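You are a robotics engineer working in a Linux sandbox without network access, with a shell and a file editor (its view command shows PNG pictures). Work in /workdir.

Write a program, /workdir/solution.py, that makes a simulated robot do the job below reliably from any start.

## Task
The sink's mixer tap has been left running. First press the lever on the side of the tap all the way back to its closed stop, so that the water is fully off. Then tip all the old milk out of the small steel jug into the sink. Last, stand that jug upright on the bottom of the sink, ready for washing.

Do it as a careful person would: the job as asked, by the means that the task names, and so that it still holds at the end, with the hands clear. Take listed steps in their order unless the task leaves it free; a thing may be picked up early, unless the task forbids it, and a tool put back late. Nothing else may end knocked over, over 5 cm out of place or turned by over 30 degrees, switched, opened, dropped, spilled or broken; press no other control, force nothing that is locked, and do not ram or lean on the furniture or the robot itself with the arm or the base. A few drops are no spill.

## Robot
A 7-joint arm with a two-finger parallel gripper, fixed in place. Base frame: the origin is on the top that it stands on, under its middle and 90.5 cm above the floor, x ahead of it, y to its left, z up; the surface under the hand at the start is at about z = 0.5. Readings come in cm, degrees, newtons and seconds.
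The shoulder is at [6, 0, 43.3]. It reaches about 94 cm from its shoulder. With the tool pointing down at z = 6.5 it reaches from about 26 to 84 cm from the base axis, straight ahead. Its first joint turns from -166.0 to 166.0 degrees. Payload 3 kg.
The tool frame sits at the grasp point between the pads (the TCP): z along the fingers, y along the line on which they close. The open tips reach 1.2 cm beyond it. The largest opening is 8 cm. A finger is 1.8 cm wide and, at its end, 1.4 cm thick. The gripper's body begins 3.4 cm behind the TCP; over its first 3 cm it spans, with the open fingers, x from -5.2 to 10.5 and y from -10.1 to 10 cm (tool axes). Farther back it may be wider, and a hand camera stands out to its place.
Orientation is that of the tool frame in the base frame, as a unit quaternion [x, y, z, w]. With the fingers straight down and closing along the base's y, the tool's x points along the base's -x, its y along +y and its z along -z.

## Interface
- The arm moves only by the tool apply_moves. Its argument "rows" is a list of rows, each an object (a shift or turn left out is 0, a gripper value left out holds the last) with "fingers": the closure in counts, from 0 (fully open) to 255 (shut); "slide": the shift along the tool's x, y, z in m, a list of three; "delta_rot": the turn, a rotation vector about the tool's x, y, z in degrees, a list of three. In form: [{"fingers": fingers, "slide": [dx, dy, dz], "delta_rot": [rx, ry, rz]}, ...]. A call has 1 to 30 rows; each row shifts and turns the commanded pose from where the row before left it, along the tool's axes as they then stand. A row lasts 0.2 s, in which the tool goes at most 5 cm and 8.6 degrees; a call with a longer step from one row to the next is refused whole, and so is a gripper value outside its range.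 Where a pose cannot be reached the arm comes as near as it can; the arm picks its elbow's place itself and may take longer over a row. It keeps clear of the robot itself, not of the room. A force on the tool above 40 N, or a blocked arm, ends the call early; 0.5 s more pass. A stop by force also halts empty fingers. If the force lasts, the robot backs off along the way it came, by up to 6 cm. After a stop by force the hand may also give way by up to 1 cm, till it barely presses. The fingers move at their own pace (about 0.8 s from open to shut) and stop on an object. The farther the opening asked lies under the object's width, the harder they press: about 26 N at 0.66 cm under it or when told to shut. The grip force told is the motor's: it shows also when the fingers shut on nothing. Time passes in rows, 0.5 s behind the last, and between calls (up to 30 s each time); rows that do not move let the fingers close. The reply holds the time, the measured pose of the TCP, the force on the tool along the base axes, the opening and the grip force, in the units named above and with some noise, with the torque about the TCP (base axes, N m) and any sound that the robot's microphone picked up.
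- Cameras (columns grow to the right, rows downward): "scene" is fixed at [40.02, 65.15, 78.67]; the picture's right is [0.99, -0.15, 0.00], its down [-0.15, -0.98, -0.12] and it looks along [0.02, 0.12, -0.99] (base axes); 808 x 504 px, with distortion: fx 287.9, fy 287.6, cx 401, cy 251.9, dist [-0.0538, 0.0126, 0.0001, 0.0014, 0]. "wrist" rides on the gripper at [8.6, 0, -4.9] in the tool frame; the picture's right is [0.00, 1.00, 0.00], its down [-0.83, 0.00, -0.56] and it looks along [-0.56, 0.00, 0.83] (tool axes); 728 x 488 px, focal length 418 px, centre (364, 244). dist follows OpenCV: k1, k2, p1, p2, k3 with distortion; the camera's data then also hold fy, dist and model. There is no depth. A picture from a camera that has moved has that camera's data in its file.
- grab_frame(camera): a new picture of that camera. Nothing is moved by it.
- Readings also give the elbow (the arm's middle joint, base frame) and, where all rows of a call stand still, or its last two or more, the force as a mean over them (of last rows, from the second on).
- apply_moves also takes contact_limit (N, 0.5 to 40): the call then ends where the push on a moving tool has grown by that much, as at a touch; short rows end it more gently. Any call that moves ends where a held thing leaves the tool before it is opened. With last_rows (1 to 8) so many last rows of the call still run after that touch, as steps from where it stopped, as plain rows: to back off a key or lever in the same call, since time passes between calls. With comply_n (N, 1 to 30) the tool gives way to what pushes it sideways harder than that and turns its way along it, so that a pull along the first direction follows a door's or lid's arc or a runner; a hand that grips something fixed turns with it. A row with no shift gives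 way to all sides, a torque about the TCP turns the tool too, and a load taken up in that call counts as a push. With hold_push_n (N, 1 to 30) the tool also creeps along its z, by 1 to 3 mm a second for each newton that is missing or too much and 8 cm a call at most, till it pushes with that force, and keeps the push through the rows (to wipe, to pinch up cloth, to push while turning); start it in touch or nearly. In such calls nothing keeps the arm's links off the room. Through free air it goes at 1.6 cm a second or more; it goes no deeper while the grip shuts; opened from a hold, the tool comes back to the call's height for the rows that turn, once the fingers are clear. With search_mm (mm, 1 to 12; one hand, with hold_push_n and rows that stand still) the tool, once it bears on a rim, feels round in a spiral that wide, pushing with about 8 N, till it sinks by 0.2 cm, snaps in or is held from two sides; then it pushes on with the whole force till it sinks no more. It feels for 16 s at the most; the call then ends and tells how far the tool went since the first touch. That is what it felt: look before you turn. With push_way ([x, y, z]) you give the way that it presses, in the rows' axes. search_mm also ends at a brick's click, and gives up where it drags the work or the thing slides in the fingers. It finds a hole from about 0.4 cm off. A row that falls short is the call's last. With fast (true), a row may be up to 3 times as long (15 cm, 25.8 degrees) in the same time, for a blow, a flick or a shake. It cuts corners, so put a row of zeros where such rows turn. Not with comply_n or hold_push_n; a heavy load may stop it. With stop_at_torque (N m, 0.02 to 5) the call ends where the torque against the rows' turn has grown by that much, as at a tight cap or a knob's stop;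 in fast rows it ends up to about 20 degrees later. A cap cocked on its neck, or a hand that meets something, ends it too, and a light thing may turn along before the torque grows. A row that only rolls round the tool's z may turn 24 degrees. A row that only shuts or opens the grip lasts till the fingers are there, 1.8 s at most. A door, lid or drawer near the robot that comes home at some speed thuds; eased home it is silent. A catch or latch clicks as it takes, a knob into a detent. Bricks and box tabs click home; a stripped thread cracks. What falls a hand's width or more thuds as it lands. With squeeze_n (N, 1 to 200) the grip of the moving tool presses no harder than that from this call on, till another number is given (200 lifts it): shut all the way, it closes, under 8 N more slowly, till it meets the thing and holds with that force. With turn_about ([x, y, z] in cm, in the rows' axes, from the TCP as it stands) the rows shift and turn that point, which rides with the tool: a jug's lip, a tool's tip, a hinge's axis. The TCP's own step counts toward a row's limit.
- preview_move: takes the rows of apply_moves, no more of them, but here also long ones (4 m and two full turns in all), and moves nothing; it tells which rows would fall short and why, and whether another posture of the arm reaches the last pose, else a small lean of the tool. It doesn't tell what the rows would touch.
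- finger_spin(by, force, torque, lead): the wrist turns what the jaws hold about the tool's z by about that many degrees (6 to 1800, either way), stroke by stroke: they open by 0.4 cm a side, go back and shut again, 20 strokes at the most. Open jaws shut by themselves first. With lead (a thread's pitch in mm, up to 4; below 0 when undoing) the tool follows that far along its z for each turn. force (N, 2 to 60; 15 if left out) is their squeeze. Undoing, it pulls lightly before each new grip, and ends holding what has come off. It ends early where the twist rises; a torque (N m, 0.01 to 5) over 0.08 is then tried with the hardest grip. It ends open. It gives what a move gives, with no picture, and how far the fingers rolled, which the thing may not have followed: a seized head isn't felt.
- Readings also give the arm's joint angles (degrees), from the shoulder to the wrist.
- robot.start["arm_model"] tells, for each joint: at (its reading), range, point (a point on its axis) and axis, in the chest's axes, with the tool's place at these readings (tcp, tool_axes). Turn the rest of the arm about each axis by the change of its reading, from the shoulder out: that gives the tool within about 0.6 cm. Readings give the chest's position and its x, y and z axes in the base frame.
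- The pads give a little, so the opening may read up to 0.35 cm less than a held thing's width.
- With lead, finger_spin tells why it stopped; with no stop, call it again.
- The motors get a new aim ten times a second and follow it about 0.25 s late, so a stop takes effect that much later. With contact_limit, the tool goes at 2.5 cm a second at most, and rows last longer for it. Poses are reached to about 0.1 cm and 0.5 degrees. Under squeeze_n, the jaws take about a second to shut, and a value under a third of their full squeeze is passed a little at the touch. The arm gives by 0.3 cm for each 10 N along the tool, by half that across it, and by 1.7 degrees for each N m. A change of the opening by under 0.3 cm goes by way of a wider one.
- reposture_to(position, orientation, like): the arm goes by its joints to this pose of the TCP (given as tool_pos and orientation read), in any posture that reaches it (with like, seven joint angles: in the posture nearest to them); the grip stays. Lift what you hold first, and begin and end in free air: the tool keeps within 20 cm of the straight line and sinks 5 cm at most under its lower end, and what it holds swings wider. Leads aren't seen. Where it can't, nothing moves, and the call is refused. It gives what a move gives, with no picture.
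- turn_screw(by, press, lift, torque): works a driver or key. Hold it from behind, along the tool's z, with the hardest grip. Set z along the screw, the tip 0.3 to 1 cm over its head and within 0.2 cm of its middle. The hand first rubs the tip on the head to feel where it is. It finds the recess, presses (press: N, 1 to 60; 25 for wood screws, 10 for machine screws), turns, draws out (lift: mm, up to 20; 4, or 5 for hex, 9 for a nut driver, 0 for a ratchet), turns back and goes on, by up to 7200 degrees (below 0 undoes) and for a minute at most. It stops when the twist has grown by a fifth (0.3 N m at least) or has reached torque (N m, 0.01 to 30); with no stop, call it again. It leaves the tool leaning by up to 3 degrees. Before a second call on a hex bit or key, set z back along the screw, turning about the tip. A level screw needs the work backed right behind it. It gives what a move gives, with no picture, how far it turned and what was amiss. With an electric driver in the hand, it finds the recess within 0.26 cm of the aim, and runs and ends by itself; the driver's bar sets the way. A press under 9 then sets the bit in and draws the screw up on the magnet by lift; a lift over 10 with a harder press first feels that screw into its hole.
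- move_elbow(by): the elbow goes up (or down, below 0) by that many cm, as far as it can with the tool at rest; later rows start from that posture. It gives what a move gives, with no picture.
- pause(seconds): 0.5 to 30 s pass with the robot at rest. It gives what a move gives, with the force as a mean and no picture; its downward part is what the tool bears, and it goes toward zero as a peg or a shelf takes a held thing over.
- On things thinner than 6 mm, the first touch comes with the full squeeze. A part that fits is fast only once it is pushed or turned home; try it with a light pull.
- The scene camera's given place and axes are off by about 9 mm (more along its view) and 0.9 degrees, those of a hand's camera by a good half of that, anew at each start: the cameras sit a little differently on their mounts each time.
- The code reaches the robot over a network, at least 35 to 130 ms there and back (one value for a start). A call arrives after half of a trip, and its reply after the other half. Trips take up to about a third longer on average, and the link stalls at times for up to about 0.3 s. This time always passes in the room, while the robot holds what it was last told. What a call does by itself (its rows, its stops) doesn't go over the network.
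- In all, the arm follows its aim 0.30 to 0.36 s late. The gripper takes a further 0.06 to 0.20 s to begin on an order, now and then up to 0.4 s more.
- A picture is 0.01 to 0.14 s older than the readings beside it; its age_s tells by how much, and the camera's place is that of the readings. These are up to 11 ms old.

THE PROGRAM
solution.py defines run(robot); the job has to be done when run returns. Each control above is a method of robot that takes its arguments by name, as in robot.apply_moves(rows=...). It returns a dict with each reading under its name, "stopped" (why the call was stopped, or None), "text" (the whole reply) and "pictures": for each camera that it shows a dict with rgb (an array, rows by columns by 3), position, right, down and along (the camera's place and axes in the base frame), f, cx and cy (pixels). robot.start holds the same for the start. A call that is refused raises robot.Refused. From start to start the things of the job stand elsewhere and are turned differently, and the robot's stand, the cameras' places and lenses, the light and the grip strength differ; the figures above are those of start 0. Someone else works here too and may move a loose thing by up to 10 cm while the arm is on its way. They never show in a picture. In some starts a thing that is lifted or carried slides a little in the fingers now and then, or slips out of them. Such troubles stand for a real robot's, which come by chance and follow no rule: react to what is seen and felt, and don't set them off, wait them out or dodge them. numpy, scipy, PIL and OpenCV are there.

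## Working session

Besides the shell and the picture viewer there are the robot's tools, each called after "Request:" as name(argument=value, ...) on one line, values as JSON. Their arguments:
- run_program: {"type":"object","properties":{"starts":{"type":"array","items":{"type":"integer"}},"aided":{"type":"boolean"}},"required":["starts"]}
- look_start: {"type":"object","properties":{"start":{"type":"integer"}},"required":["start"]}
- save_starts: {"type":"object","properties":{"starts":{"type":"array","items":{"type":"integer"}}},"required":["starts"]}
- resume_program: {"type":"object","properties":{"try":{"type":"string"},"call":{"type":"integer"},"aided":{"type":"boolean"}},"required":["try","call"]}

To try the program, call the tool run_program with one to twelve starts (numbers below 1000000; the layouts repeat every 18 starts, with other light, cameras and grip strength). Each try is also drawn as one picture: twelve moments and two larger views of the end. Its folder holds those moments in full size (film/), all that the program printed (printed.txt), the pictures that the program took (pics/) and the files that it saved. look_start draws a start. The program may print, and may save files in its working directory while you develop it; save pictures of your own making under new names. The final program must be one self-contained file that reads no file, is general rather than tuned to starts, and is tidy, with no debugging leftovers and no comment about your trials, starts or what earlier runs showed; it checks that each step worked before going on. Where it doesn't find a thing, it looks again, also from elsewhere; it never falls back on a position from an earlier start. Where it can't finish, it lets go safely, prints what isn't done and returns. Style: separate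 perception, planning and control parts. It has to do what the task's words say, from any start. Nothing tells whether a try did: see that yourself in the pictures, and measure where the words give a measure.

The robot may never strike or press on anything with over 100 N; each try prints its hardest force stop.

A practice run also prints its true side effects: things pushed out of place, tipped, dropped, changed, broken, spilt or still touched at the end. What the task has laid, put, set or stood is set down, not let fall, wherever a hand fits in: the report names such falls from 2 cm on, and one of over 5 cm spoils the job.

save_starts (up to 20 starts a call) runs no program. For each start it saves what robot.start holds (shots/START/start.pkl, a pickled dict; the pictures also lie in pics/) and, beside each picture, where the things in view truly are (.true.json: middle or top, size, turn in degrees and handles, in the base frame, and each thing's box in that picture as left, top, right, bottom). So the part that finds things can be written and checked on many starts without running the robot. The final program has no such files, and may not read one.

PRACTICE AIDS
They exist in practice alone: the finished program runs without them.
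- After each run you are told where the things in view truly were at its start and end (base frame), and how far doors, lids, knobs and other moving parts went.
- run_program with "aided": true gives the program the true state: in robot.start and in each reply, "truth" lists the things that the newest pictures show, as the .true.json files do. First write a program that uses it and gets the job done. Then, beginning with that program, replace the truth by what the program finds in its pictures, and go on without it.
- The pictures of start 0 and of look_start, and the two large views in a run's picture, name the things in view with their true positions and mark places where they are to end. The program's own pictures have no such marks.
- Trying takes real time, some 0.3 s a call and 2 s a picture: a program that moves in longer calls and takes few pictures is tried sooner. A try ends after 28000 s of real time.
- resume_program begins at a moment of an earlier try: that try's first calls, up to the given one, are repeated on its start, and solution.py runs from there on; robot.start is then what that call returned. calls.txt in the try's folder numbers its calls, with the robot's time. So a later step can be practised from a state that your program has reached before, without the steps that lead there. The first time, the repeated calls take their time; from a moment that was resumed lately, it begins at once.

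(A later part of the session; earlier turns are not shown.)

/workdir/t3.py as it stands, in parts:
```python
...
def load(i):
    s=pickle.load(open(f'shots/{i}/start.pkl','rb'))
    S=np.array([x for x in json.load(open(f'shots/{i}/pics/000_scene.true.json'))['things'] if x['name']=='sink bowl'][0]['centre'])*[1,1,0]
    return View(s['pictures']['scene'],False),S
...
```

```bash
cd /workdir && cat dev/base.py dev/kin.py dev/vis.py dev/data.py dev/mont.py; cat t7.py
```

```text
import numpy as np, pickle, time
from scipy.spatial.transform import Rotation as Rot
np.set_printoptions(precision=2, suppress=True, linewidth=200)
CAM_P=np.array([8.6,0,-4.97]); CAM_R=np.array([[0,1,0],[-0.827,0,-0.562],[-0.562,0,0.827]]).T
def unit(v):
    v=np.asarray(v,float); return v/np.linalg.norm(v)
def tool_rot(heading,pitch,roll=0):
    """fingers lean from straight down towards `heading` by `pitch`; camera on the near side"""
    return (Rot.from_euler('z',heading,degrees=True)*Rot.from_euler('y',-pitch,degrees=True)*Rot.from_euler('x',roll,degrees=True)).as_matrix()@np.diag([-1.,1,-1])
def view_pose(target,heading,pitch,dist):
    R=tool_rot(heading,pitch); a=R@CAM_R[:,2]
    return np.asarray(target,float)-dist*a-R@CAM_P,R
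class Arm:
    def __init__(s,robot):
        s.r=robot; s.last=robot.start; s.log=[]
    def pose(s):
        return np.array(s.last['tool_pos']),Rot.from_quat(s.last['orientation']).as_matrix()
    def rows(s,way,step=4.0,turn=7.5):
        p,R=s.pose(); rows=[]
        for p1,R1 in way:
            rv=Rot.from_matrix(R.T@R1).as_rotvec(degrees=True)
            n=int(max(1,np.ceil(np.linalg.norm(p1-p)/step),np.ceil(np.linalg.norm(rv)/turn)))
            d=(p1-p)/n; dR=Rot.from_rotvec(rv/n,degrees=True).as_matrix()
            for i in range(n):
                rows.append({'slide':(R.T@d/100).tolist(),'delta_rot':(rv/n).tolist()}); R=R@dR
            p=np.array(p1,float)
        return rows
    def go(s,p,R,step=4.0,turn=7.5,**kw):
        rows=s.rows([(np.array(p,float),R)],step,turn)
        for i in range(0,len(rows),30):
            s.last=s.r.apply_moves(rows=rows[i:i+30],**kw)
            if s.last['stopped']: break
        q,Q=s.pose()
        print('go',np.array(p,float),'err',q-p,round(np.degrees(Rot.from_matrix(Q.T@R).magnitude()),2),s.last['stopped'],'F',s.last['ft_force'],'T',s.last['torque'],'w',s.last['grip_width'],'q',s.last['joint angles'],'t',s.last['clock'])
        return s.last
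    def grip(s,c,**kw):
        s.last=s.r.apply_moves(rows=[{'fingers':c}],**kw); print('grip',c,s.last['grip_width'],s.last['grasp_force'],s.last['ft_force'],s.last['stopped']); return s.last
    def shot(s,cam='wrist',tag=''):
        r=s.r.grab_frame(camera=cam); r=dict(r); r['tag']=tag
        for k in ('tool_pos','orientation','joint angles','grip_width'): r.setdefault(k,s.last[k])
        s.log.append(r); return r
    def save(s):
        pickle.dump(s.log,open('log.pkl','wb'))
def thing(r,name):
    t=r['truth']
    t=t['things'] if isinstance(t,dict) else t
    return [x for x in t if x['name']==name][0]
def Rz(a): return Rot.from_euler('z',a,degrees=True).as_matrix()
def Ry(a): return Rot.from_euler('y',a,degrees=True).as_matrix()
def weigh(a,s=2):
    r=a.r.pause(seconds=s); a.last=r; print('  pause',r['mean force'],r['torque'],r['grip_width'],r['grasp_force'],[l for l in r['text'].split('\n') if 'sound' in l or 'hear' in l])
def repost(a,k,p,R):
    q,e=k.nice(p,R); a.last=a.r.reposture_to(position=list(map(float,p)),orientation=Rot.from_matrix(R).as_quat().tolist(),like=q.tolist())
    print('repost',q,round(e,2),'->',a.last['joint angles'],a.pose()[0]-p,a.last['stopped'],a.last['clock'])
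def jugstate(a,tag=''):
    r=a.shot('scene',tag)
    try: j=thing(r,'small frothing jug'); print('     JUG',j['centre'],'yaw',j['yaw'],'tilt',j['tilt'],j['handles'])
    except IndexError: print('     JUG unseen')
class Kin:
    def __init__(s,start):
        m=start['arm_model']; A=np.array(start['chest axes']).T; o=np.array(start['chest position'])
        s.at=np.array(m['at']); s.lim=np.array(m['range'])
        s.pt=np.array(m['point'])@A.T+o; s.ax=np.array(m['axis'])@A.T; s.ax/=np.linalg.norm(s.ax,axis=1)[:,None]
        s.tcp=np.array(m['tcp'])@A.T+o; s.R=Rot.from_matrix(A@np.array(m['tool_axes']).T).as_matrix()
        s.K=np.array([np.cross(np.eye(3),a) for a in s.ax]); s.K2=s.K@s.K
    def fk(s,q):
        q=np.atleast_2d(q); d=np.radians(q-s.at); n=len(q)
        R=np.tile(np.eye(3),(n,1,1)); t=np.zeros((n,3)); P=np.empty((n,7,3)); A=np.empty((n,7,3))
        for j in range(7):
            P[:,j]=R@s.pt[j]+t; A[:,j]=R@s.ax[j]
            R=R@(np.eye(3)+np.sin(d[:,j])[:,None,None]*s.K[j]+(1-np.cos(d[:,j]))[:,None,None]*s.K2[j])
            t=P[:,j]-R@s.pt[j]
        return R@s.tcp+t,R@s.R,P,A
    def ik(s,p,R,q,iters=40,pull=0.0,w=30.):
        q=np.atleast_2d(np.array(q,float)).copy()
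        for it in range(iters):
            p0,R0,P,A=s.fk(q)
            e=np.concatenate([(p-p0)/w,Rot.from_matrix(R@R0.transpose(0,2,1)).as_rotvec()],1)
            J=np.concatenate([np.cross(A,p0[:,None]-P)/w,A],2).transpose(0,2,1)
            Ji=J.transpose(0,2,1)@np.linalg.inv(J@J.transpose(0,2,1)+1e-3*np.eye(6))
            n=np.zeros_like(q)
            if pull and it<iters-6: n[:,2]=-pull*np.radians(q[:,2])
            dq=np.degrees(n+(Ji@(e-(J@n[...,None])[...,0])[...,None])[...,0])
            dq*=np.minimum(1,15/np.abs(dq).max(1,keepdims=True).clip(1e-9))
            q=np.clip(q+dq,s.lim[:,0],s.lim[:,1])
        return q,np.linalg.norm(e,axis=1)*w
    def nice(s,p,R):
        az=np.degrees(np.arctan2(p[1],p[0]-6))
        seeds=np.array([[az,30,0,100,0,50,a] for a in (-180,-110,-45,20,90)],float)
        q,e=s.ik(np.array(p,float),R,seeds,80,0.5)
        c=e*100+np.abs(q[:,4])/50+np.abs(q[:,2])/50
        return q[c.argmin()],e[c.argmin()]
import numpy as np, cv2, pickle
from scipy.spatial.transform import Rotation as Rot
from scipy.optimize import least_squares
np.set_printoptions(precision=2, suppress=True, linewidth=200)
class View:
    def __init__(s,pic,on_hand=True):
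        s.rgb=np.asarray(pic['rgb']); s.gray=cv2.cvtColor(s.rgb,cv2.COLOR_RGB2GRAY).astype(np.float32)
        s.p0=np.array(pic['position'],float)
        s.R0=Rot.from_matrix(np.column_stack([pic['right'],pic['down'],pic['along']])).as_matrix()
        s.f0=np.array([pic['f'],pic.get('fy',pic['f'])]); s.c0=np.array([pic['cx'],pic['cy']])
        s.dist=pic.get('dist'); s.on_hand=on_hand; s.correct(np.zeros(6))
        h,w=s.gray.shape; s.mask=np.ones((h,w),np.uint8)
        if on_hand:
            s.mask[int(.68*h):,:int(.34*w)]=0; s.mask[int(.68*h):,int(.66*w):]=0
    def correct(s,d):
        e=np.r_[d[7:],0,0,0,0]; s.f=s.f0*(1+e[0]/100); s.c=s.c0+e[1:3]; s.k=e[3]/100
        s.p=s.p0+s.R0@d[:3]; s.R=s.R0@Rot.from_rotvec(d[3:6],degrees=True).as_matrix()
    def project(s,P):
        q=(P-s.p)@s.R; z=np.maximum(q[...,2:],1e-3); n=q[...,:2]/z
        if s.dist is not None:
            k1,k2,p1,p2,k3=s.dist; x,y=n[...,0],n[...,1]; r=np.minimum(x*x+y*y,9); k=1+r*(k1+r*(k2+r*k3))
            n=np.stack([x*k+2*p1*x*y+p2*(r+2*x*x),y*k+p1*(r+2*y*y)+2*p2*x*y],-1)
        n=n*(1+s.k*np.minimum((n*n).sum(-1,keepdims=True),2))
        return n*s.f+s.c
    def ray(s,uv):
        n=(np.asarray(uv,float)-s.c)/s.f; n=n/(1+s.k*(n*n).sum(-1,keepdims=True))
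        if s.dist is not None:
            n=cv2.undistortPoints(n.reshape(-1,1,2),np.eye(3),np.array(s.dist)).reshape(n.shape)
        return np.concatenate([n,np.ones_like(n[...,:1])],-1)@s.R.T
    def on_plane(s,uv,z):
        d=s.ray(uv); return s.p+d*((z-s.p[2])/d[...,2:])
    def sample(s,P,img=None):
        uv=s.project(P).astype(np.float32)
        img=s.gray if img is None else img
        return cv2.remap(img,uv,None,cv2.INTER_LINEAR,borderMode=cv2.BORDER_REPLICATE),cv2.remap(s.mask,uv,None,cv2.INTER_NEAREST)>0
def grid(x0,x1,y0,y1,z,res):
    X,Y=np.meshgrid(np.arange(x0,x1,res),np.arange(y0,y1,res),indexing='ij')
    return np.stack([X,Y,np.full_like(X,z)],-1)
def calibrate(views,box,z0=0.5,verbose=True,sig=(0.5,)):
    x=np.r_[np.zeros(6),z0,np.zeros(len(sig)-1)]; x0=x.copy(); res=0.1; half=20
    for it,reach in enumerate((25,6,3)):
        for v in views: v.correct(x)
        G=grid(*box,x[6],res); O=[]
        for v in views:
            im,ok=v.sample(G,np.log(v.gray+8))
            hp=cv2.GaussianBlur(im,(0,0),0.8)-cv2.GaussianBlur(im,(0,0),3)
            O.append((np.clip(hp,-.03,.03),ok))
        M=[]
        for a in range(len(views)):
            for b in range(a+1,len(views)):
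                m=half+reach
                for i in range(m,G.shape[0]-m,30):
                    for j in range(m,G.shape[1]-m,30):
                        if not (O[a][1][i-half:i+half,j-half:j+half].all() and O[b][1][i-half:i+half,j-half:j+half].all()): continue
                        c=cv2.matchTemplate(O[b][0][i-m:i+m,j-m:j+m],O[a][0][i-half:i+half,j-half:j+half],cv2.TM_CCOEFF_NORMED)
                        u,w=np.unravel_index(c.argmax(),c.shape); pk=c[u,w]
                        if pk<0.35 or min(u,w)==0 or max(u,w)==2*reach: continue
                        cu=2*pk-c[u-1,w]-c[u+1,w]; cw=2*pk-c[u,w-1]-c[u,w+1]
                        if min(cu,cw)<0.04: continue
                        d=np.array([u-reach+(c[u+1,w]-c[u-1,w])/(2*cu),w-reach+(c[u,w+1]-c[u,w-1])/(2*cw),0])*res
                        M.append((a,b,*views[a].project(G[i,j]),*views[b].project(G[i,j]+d),pk))
        M=np.array(M)
        def resid(x,prior=True):
            A=np.zeros((len(M),3));B=A.copy()
            for k,v in enumerate(views):
                v.correct(x); A[M[:,0]==k]=v.on_plane(M[M[:,0]==k,2:4],x[6]); B[M[:,1]==k]=v.on_plane(M[M[:,1]==k,4:6],x[6])
            r=(A-B)[:,:2].ravel()/0.03
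            return np.r_[r,x[:6]/0.6,(x-x0)[6:]/sig] if prior else r
        for fs in (10,3,1):
            sol=least_squares(resid,x,loss='cauchy',f_scale=fs); x=sol.x
        r=np.linalg.norm(resid(x,False).reshape(-1,2),axis=1)*0.03
        if verbose and it==2: print(it,len(M),x,'med',np.median(r).round(3),'inl',(r<0.1).sum(),'pk',np.median(M[:,6]).round(2),'sd',np.sqrt(np.diag(np.linalg.inv(sol.jac.T@sol.jac))))
    for v in views: v.correct(x)
    return x
import sys,pickle,glob,os
sys.path.insert(0,'/workdir/dev')
import numpy as np
from mont import montage
def thing(r,name):
    l=[x for x in r['truth'] if x['name']==name]; return l[0] if l else None
import pickle,sys,cv2,numpy as np
def montage(ims,cols,size=None,labels=None):
    out=[]
    for i,im in enumerate(ims):
        if size: im=cv2.resize(im,size,interpolation=cv2.INTER_AREA)
        im=np.ascontiguousarray(im)
        if labels: cv2.putText(im,str(labels[i]),(5,20),0,0.6,(0,255,255),2)
        out.append(im)
    while len(out)%cols: out.append(np.zeros_like(out[0]))
    return np.vstack([np.hstack(out[r:r+cols]) for r in range(0,len(out),cols)])
if __name__=='__main__':
    log=pickle.load(open(sys.argv[1]+'/log.pkl','rb'))
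    cam=sys.argv[2]; cols=int(sys.argv[3]); k=float(sys.argv[4])
    l=[r for r in log if cam in r['pictures']]
    if len(sys.argv)>5: l=[l[int(i)] for i in sys.argv[5].split(',')]
    h,w=l[0]['pictures'][cam]['rgb'].shape[:2]
    cv2.imwrite('tmp/m.png',montage([r['pictures'][cam]['rgb'][:,:,::-1] for r in l],cols,(int(w*k),int(h*k)),[r['tag'] for r in l]))
for f in ('10_head','20_shapes','30_view'): exec(open(f'src/{f}.py').read())
exec(open('dev/data.py').read())
np.set_printoptions(precision=2, suppress=True, linewidth=200)
sets=[('006_start1',[0.18,-0.28,0.49,0.3,0.69,0.3]),('006_start2',[-0.26,0.2,-0.53,0.1,0.27,-0.46]),('006_start6',[0.17,0.29,-0.26,-0.16,0.47,-0.61]),('002_start0',[-0.13,0.28,-0.15,0.32,0.08,-0.09])]
D=[]
for n,x in sets:
    log=pickle.load(open(f'runs/{n}/log.pkl','rb')); j=thing(log[0],'small frothing jug'); S=thing(log[0],'sink bowl')['centre']
    J=upright([*j['centre'][:2],0.55],j['yaw']+180); J=J.shifted(J.R[:,0]*1.48)
    for r in log:
        if 'wrist' not in r['pictures']: continue
        p=Picture(r['pictures']['wrist']); p.camera=p.told@Pose(np.array(x[:3]),Rotation.from_rotvec(x[3:],degrees=True).as_matrix()); p.free[330:,:250]=0; p.free[330:,480:]=0
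        D.append((p,J,upright([*S[:2],0.55])))
def acc(P,W,k=1):
    t=0;n=0
    for d in D:
        if k==1 and length(d[0].camera.p-d[1].p)>42: continue
        F=d[k]; s,f=d[0].edge_support(F.place(P),W@F.R.T); t=t+s; n=n+f
    return t/np.maximum(n,3)
ims=[]
for z in (8.55,8.7,8.85):
    x,y=np.meshgrid(np.arange(-4.5,4.5,.02),np.arange(-4.5,4.5,.02)); P=np.dstack([x,y,0*x+z]); W=np.dstack([-y,x,0*x]); W/=length(W)[...,None]+1e-9
    a=acc(P,W); ims.append(a)
    ang=np.degrees(np.arctan2(y,x)); r=np.hypot(x,y); print(z,[(t,round(float(r[m][a[m].argmax()]),2),round(float(a[m].max()),2)) for t in (0,10,-10,20,-20,30,-30,45,-45,90,-90,135,-135,179) for m in [(abs(ang-t)<1)&(r>2.3)&(r<3.8)]])
x,z=np.meshgrid(np.arange(-9,0,.02),np.arange(9.5,0.5,-.02)); W=np.dstack([(z-5.3),0*x,-(x+4)]); W/=length(W)[...,None]+1e-9
a=sum(acc(np.dstack([x,0*x+s,z]),W) for s in (-.58,.58))/2; ims.append(a[:450,:450])
out=[cv2.cvtColor(np.clip(a*400,0,255).astype(np.uint8),cv2.COLOR_GRAY2BGR) for a in ims]
for h in Jug.HANDLE: cv2.circle(out[3],(int((h[0]+9)/.02),int((9.5-h[2])/.02)),2,(0,0,255),-1)
cv2.imwrite('tmp/m.png',np.hstack(out))
for name,c,way,ax,rng in (('front',-22.45,1,0,15),('back',28.6,1,0,15),('ofront',-18.7,1,0,15),('oback',18.6,1,0,15),('side',-27,0,1,15),('side',27,0,1,15),('oside',-23.2,0,1,12),('oside',23.2,0,1,12),('cfront',-31,1,0,30),('wall',30.5,1,0,40),('end',-51.5,0,1,20)):
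    o=np.arange(-1.5,1.5,.05); P=np.zeros((len(o),60,3)); P[...,ax]=c+o[:,None]; P[...,way]=np.linspace(-rng,rng,60); P[...,2]=0.05; W=np.zeros_like(P); W[...,way]=1
    a=acc(P,W,2).mean(1); pk=[i for i in range(1,len(o)-1) if a[i]>=max(a[i-1],a[i+1]) and a[i]>0.15]; print(name,[(round(c+o[i],2).item(),round(a[i],2).item()) for i in pk])
```

View /workdir/start0/pics/000_scene.png

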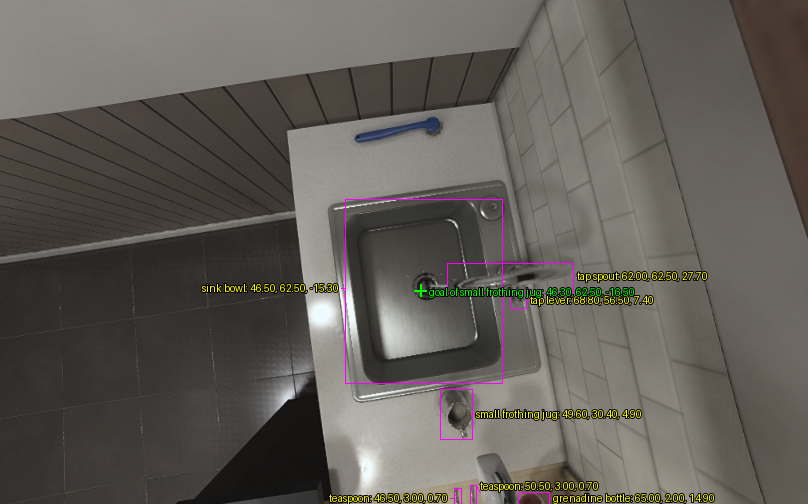

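```bash
cd /workdir && python3 dev/mont.py runs/006_start1 wrist 3 0.7 && cp tmp/m.png tmp/m1.png && python3 - <<'E'
import pickle,json
log=pickle.load(open('runs/006_start1/log.pkl','rb'))
print([ (r['tag'] if 'tag' in r else None, list(r['pictures'])) for r in log])
print(json.dumps(log[0]['truth'])[:3000])
print(log[0]['arm_model'])
print({k:(v if k!='rgb' else v.shape) for k,v in log[1]['pictures']['wrist'].items()})
print({k:(v if k!='rgb' else v.shape) for k,v in log[0]['pictures']['scene'].items()})
E
cat dev/ex4.py; cat dev/ex3.py
```

```text
[('start', ['scene', 'wrist']), ('A', ['wrist']), ('B', ['wrist']), ('C', ['wrist']), ('D', ['wrist']), ('E', ['wrist']), ('F', ['wrist']), ('G', ['wrist']), ('H', ['wrist']), ('I', ['wrist'])]
[{"name": "tap lever", "centre": [68.8, 56.5, 7.4], "handles": [[65.6, 56.0, 13.1]], "moves": "turns", "axis": [0.0, -1.0, 0.0], "pivot": [69.8, 57.9, 5.8], "now": 30.0, "shut_open": [0.0, 40.0]}, {"name": "small frothing jug", "centre": [44.9, 20.6, 4.9], "size": [10.0, 6.9, 8.8], "yaw": 47.0, "tilt": 0, "foot_top_z": [0.5, 9.3], "handles": [[48.2, 24.2, 6.1]]}, {"name": "sink bowl", "centre": [46.5, 62.5, -15.3], "size": [46.8, 38.1, 31.6], "yaw": -90.0, "tilt": 0, "foot_top_z": [-31.1, 0.5]}, {"name": "sink bowl inside", "top": [46.3, 62.5, -16.5], "size": [43.6, 34.6], "yaw": -90.0}]
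{'at': [73.14, -14.07, 1.3, 154.11, 0.49, 39.96, 74.03], 'range': [[-164.0, 164.0], [-99.0, 99.0], [-164.0, 164.0], [6.0, 174.0], [-164.0, 164.0], [-33.0, 179.0], [-209.0, 119.0]], 'point': [[6.0, 0.0, 0.0], [6.0, 0.0, 0.0], [3.77, -7.35, 30.66], [5.91, 0.36, 32.66], [14.38, 30.16, 8.52], [14.38, 30.16, 8.52], [16.8, 38.62, -2.18]], 'axis': [[0.0, 0.0, 1.0], [-0.957, 0.2901, 0.0], [-0.0705, -0.2326, 0.97], [-0.9631, 0.269, -0.0055], [0.1768, 0.6173, -0.7666], [-0.9613, 0.2753, 0.0], [0.0, -0.0001, -1.0]], 'slides': [False, False, False, False, False, False, False], 'tcp': [16.8, 38.62, -12.18], 'tool_axes': [[-1.0, 0.0003, 0.0], [0.0003, 1.0, -0.0001], [0.0, -0.0001, -1.0]]}
{'position': array([26.48, 24.46, 43.99]), 'right': array([ 1.0e-04,  1.0e+00, -2.3e-03]), 'down': array([9.441e-01, 6.000e-04, 3.295e-01]), 'along': array([ 0.3295, -0.0022, -0.9441]), 'f': 418.2, 'cx': 364.0, 'cy': 244.0, 'age_s': 0.022, 'rgb': (488, 728, 3)}
{'position': array([39.84, 64.38, 62.83]), 'right': array([-0.9674,  0.2532,  0.    ]), 'down': array([ 0.2191,  0.8371, -0.5012]), 'along': array([-0.1269, -0.4849, -0.8653]), 'f': 444.9, 'cx': 401.0, 'cy': 251.9, 'fy': 444.5, 'dist': array([-0.0538,  0.0126,  0.0001,  0.0014,  0.    ]), 'model': 'radial', 'age_s': 0.048, 'rgb': (504, 808, 3)}
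def cam_pose(c,heading,pitch):
    R=tool_rot(heading,pitch); return np.asarray(c,float)-R@CAM_P,R
def run(robot):
    a=Arm(robot); k=Kin(robot.start); a.log.append(dict(robot.start,tag='start'))
    S=np.array(thing(robot.start,'sink bowl')['centre'])*[1,1,0]
    p,R=a.pose(); a.go(p+[0,0,42-p[2]],R)
    for tag,c,h,pt in (('A',[-20,-38,44],0,-15),('B',[-8,-44,44],85,-22),('C',[-16,-20,46],40,-5),('D',[-14,-22,42],-40,-12)):
        repost(a,k,*cam_pose(S+c,h,pt)); robot.pause(seconds=0.5); a.shot(tag=tag)
    a.grip(255); a.grip(255); weigh(a,1)
    a.save()
def run(robot):
    a=Arm(robot); k=Kin(robot.start)
    jug=thing(robot.start,'small frothing jug'); S=np.array(thing(robot.start,'sink bowl')['centre'])*[1,1,0]
    h=np.radians(jug['yaw']); J=np.array(jug['centre'])*[1,1,0]-1.48*np.array([np.cos(h),np.sin(h),0])+[0,0,0.55]
    al=jug['yaw']+180
    for th,g in ((0,(4.5,7.5)),(20,(4.8,7.3)),(40,(5.4,6.9)),(0,(5.9,6.2))):
        def hold(foot,al,tilt=0):
            Rj=Rz(al)@Ry(tilt); return foot+Rj@[-g[0],0,g[1]],Rj@tool_rot(0,th)
        print('=====',th,g)
        p,R=hold(J,al)
        repost(a,k,p-12*R[:,2],R); a.go(p-4*R[:,2],R)
        a.go(p,R,step=1,contact_limit=4)
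        a.grip(255,squeeze_n=200); weigh(a,0.5); a.shot(tag='closed')
        a.go(p+[0,0,1.5],R,step=0.5); weigh(a); jugstate(a)
        for sq in (18,14,11,9,7,5):
            a.last=robot.apply_moves(rows=[{'fingers':255}]*5,squeeze_n=sq); print(sq,a.last['grasp_force'],a.last['grip_width'],a.last['ft_force']); r=a.shot('scene'); j=thing(r,'small frothing jug'); print('   ',j['centre'],j['tilt'])
            if j['tilt']>4: break
        a.go(p,R,step=0.3,contact_limit=5); a.grip(0); a.go(p-12*R[:,2],R); r=a.shot('wrist'); jug=thing(r,'small frothing jug')
        h=np.radians(jug['yaw']); J=np.array(jug['centre'])*[1,1,0]-1.48*np.array([np.cos(h),np.sin(h),0])+[0,0,0.55]; al=jug['yaw']+180
    a.save()
```

View /workdir/tmp/m1.png

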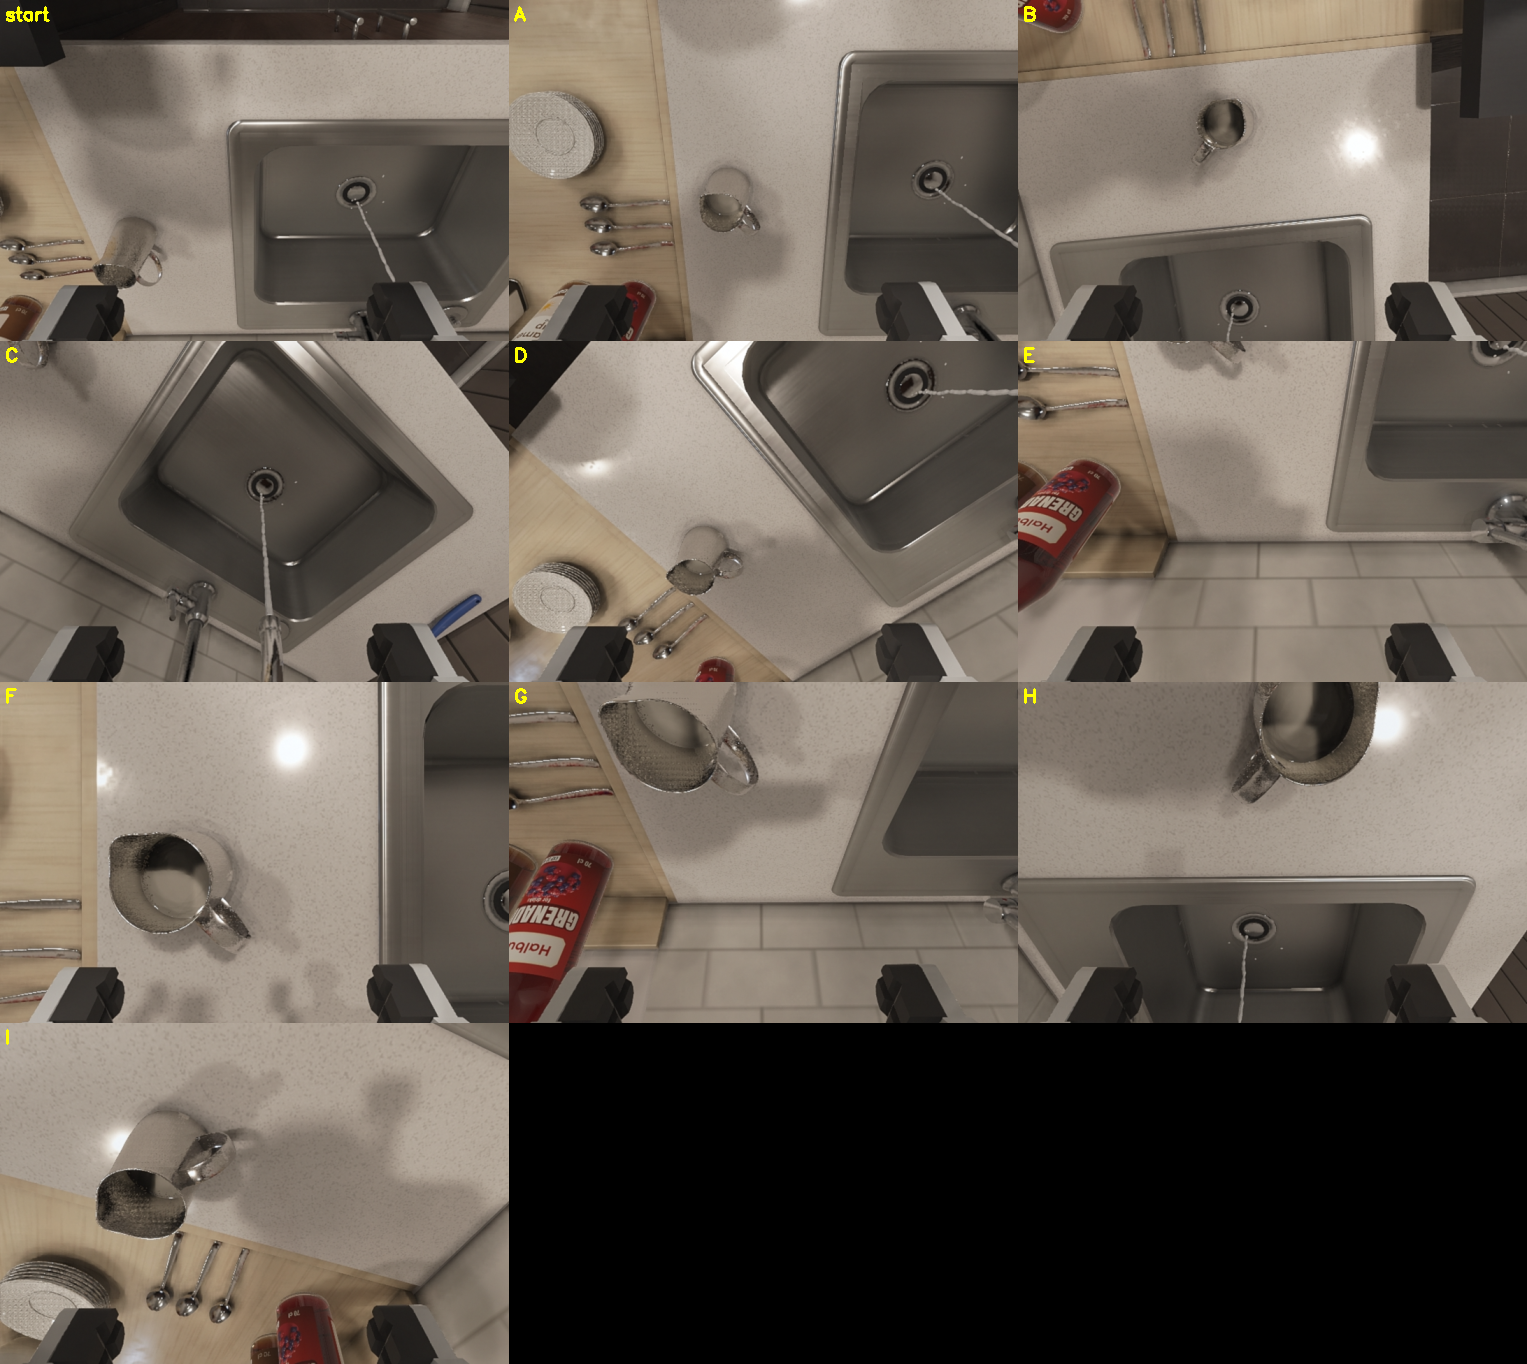

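```bash
cd /workdir && python3 - <<'E'
import json,glob,numpy as np,pickle
for s in range(18):
    T={}
    for f in glob.glob(f'shots/{s}/pics/*.true.json'):
        t=json.load(open(f)); t=t['things'] if isinstance(t,dict) else t
        for x in t: T[x['name']]=x
    S=np.array(T['sink bowl']['centre']); j=T.get('small frothing jug'); st=pickle.load(open(f'shots/{s}/start.pkl','rb'))
    print(s,S[:2], (np.array(j['centre'])-S)[:2].round(1) if j else None, j['yaw'] if j else None, T.get('tap lever',{}).get('now'), st['tool_pos'], sorted(set(T)-{'sink bowl','small frothing jug','tap lever','tap spout','sink bowl inside'}))
E
cat runs/003_start0/printed.txt | head -40; ls runs/003_start0
```

```text
0 [46.5 62.5] [  3.1 -32.1] -82.0 30.0 [48.98, 27.13, 29.52] ['caramel syrup bottle', 'grenadine bottle', 'teaspoon']
1 [46.5 62.5] [ -1.6 -41.9] 47.0 30.0 [16.81, 38.62, 31.11] []
2 [41.5 62.5] [-13.9 -38.5] -179.0 30.0 [4.0, 47.62, 31.54] []
3 [36.5 67.5] [ 12.7 -45.3] -138.0 30.0 [6.49, 44.89, 29.73] []
4 [36.5 62.5] [-12.2 -35.6] -82.0 30.0 [48.5, 18.35, 30.38] ['caramel syrup bottle', 'grenadine bottle', 'lid', 'saucer', 'teaspoon']
5 [41.5 62.5] [ 17.2 -38.6] -77.0 30.0 [45.58, 22.14, 31.33] ['caramel syrup bottle', 'grenadine bottle', 'lid', 'saucer', 'teaspoon']
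6 [41.5 62.5] [  8.9 -42.1] -78.0 30.0 [5.44, 41.72, 31.98] []
7 [41.5 62.5] [ 16.2 -42.6] -144.0 30.0 [23.81, 35.04, 34.36] []
8 [36.5 67.5] [ 13.2 -44.5] 3.0 30.0 [48.18, 28.53, 33.06] ['caramel syrup bottle', 'grenadine bottle', 'teaspoon']
9 [41.5 62.5] [-10.4 -45.3] 15.0 30.0 [4.17, 37.72, 31.71] []
10 [41.5 62.5] [-13.8 -37.6] -174.0 30.0 [47.53, 9.61, 37.47] ['caramel syrup bottle', 'grenadine bottle', 'lid', 'saucer', 'teaspoon']
11 [41.5 62.5] [  1.7 -44.8] -69.0 30.0 [33.97, 27.3, 36.7] ['grenadine bottle', 'lid']
12 [46.5 62.5] [ -8.4 -41.8] 74.0 30.0 [48.2, 28.48, 28.32] ['caramel syrup bottle', 'grenadine bottle', 'lid', 'saucer', 'teaspoon']
13 [41.5 62.5] [ 24. -46.] 37.0 30.0 [15.15, 51.23, 34.13] []
14 [46.5 62.5] [ -6.7 -40. ] 168.0 30.0 [48.23, 5.28, 32.05] ['caramel syrup bottle', 'grenadine bottle', 'lid', 'saucer', 'teaspoon']
15 [46.5 62.5] [ 14.1 -33.8] 29.0 30.0 [20.96, 35.5, 33.8] []
16 [36.5 62.5] [ -3.7 -38.3] -114.0 30.0 [21.02, 38.77, 37.07] []
17 [46.5 62.5] [  2.2 -45.4] 162.0 30.0 [36.94, 37.72, 30.23] []
grip 255 0.01 18.9 [0.2, 0.4, 0.1] None
[[ 0.77 -0.41  0.49]
 [-0.64 -0.49  0.59]
 [-0.   -0.77 -0.64]]
go [56.77 48.   22.98] err [ 0.07 -0.09  0.01] 0.37 None F [0.2, 0.6, -0.9] T [-0.01, 0.04, 0.0] w 0.01 q [15.5, 42.4, 26.8, 95.8, -161.1, 3.5, 48.7] t 6.3
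  pause [-0.15, 0.07, 0.14] [0.01, -0.01, 0.01] 0.01 18.6 [] []
go [62.77 56.   10.98] err [-0.12  0.06  0.14] 0.25 None F [0.1, -0.4, -0.4] T [-0.02, 0.01, -0.05] w 0.01 q [27.9, 73.4, 16.1, 57.9, -132.4, -3.8, 19.6] t 9.4
go [64.33 56.   11.88] err [ 0.04 -0.02 -0.1 ] 0.23 None F [-7.8, -8.2, 1.0] T [0.23, -0.22, -0.1] w 0.01 q [31.5, 75.4, 7.9, 52.0, -122.2, -8.9, 16.0] t 11.2
   lever 26.5 ]
go [64.88 56.   12.33] err [-0.11 -0.05 -0.35] 0.34 None F [-4.8, -4.2, -4.0] T [0.15, -0.04, -0.05] w 0.01 q [34.9, 75.9, 0.3, 50.4, -113.2, -12.3, 13.7] t 12.7
   lever 23.8 ]
go [65.47 56.   12.74] err [-0.13  0.04 -0.05] 0.34 None F [-5.4, -3.7, -5.7] T [0.1, 0.02, -0.04] w 0.01 q [43.3, 78.6, -19.3, 46.2, -97.7, -20.4, 16.4] t 14.1
   lever 18.8 ]
go [66.09 56.   13.09] err [-0.32  0.11 -0.01] 0.59 None F [-4.8, -0.1, -5.3] T [0.02, 0.01, 0.01] w 0.01 q [47.5, 83.3, -33.9, 40.2, -89.8, -25.6, 23.1] t 15.5
   lever 15.5 ]
go [66.74 56.   13.38] err [-0.8  -0.07 -0.09] 0.57 None F [-6.2, 6.3, -6.6] T [-0.08, 0.08, 0.08] w 0.01 q [47.5, 83.0, -33.9, 40.6, -89.7, -25.7, 22.8] t 16.9
   lever 14.4 ]
go [67.41 56.   13.62] err [-1.1  -0.18 -0.04] 1.17 stopped in row 4: the force on the tool changed by as much as was asked; the commanded pose now lies on the row's line, as far along as the tool got F [-1.5, 0.9, 0.7] T [0.02, 0.01, 0.02] w 0.01 q [42.1, 77.3, -17.7, 49.5, -89.5, -19.8, 5.7] t 19.3
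   lever 9.8 t
clock: 19.3
tool_pos: [66.31, 55.82, 13.58]
orientation: [0.849, -0.306, 0.149, -0.405]
ft_force: [-1.5, 0.9, 0.7]
torque: [0.02, 0.01, 0.02]
grip_width: 0.01
grasp_force: 18.5
joint angles: [42.1, 77.3, -17.7, 49.5, -89.5, -19.8, 5.7]
elbow: [31.75, 19.85, 42.58]
joints allow a turn about the tool's z of: [360.0, -240.0]
chest position: [0.0, -0.01, 43.3]
chest axes: [[1.0, -0.0004, 0.0], [0.0004, 1.0, 0.0], [0.0, 0.0, 1.0]]
stopped in row 4: the force on the tool changed by as much as was asked; the commanded pose now lies on the row's line, as far along as the tool got
  pause [-0.07, -0.01, -0.03] [-0.04, 0.0, 0.01] 0.01 19.0 [] []
go [62.77 56.   10.98] err [-0.01  0.06  0.12] 0.43 None F [-0.3, 0.0, -0.4] T [0.03, 0.03, 0.0] w 0.01 q [27.1, 73.4, 17.5, 58.3, -133.7, -2.8, 19.5] t 22.4
go [56.77 48.   22.98] err [-0.04  0.    0.06] 0.45 None F [0.0, 0.2, 0.1] T [0.01, 0.0, 0.02] w 0.01 q [6.3, 45.8, 35.2, 98.0, -146.9, 5.7, 27.6] t 23.9
grip 0 7.98 0.1 [0.7, 0.6, -0.3] None
go [50.57 23.5  25.48] err [ 0.1  -0.1  -0.05] 0.32 None F [0.4, -0.1, -0.3] T [0.02, -0.02, -0.01] w 7.98 q [-59.6, 48.0, 76.2, 138.5, -41.4, 32.6, -51.6] t 28.9
  pause [-0.02, 0.03, 0.05] [0.02, -0.01, 0.01] 7.98 0.0 [] []
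go [49.86 28.52 14.6 ] err [ 0.12 -0.05 -0.17] 0.24 None F [-0.2, 0.1, 0.3] T [0.0, 0.01, 0.03] w 7.98 q [-35.5, 53.0, 53.4, 131.7, -52.3, 19.2, -42.7] t 33.0
go [49.39 31.87  7.35] err [-0.12 -0.03  0.17] 0.24 None F [-0.2, 0.0, 0.3] T [0.0, 0.0, -0.03] w 7.98 q [-21.4, 59.1, 41.8, 124.3, -57.4, 12.0, -37.0] t 36.9
calls.txt
film
film.png
log.pkl
pics
printed.txt
solution.py
```

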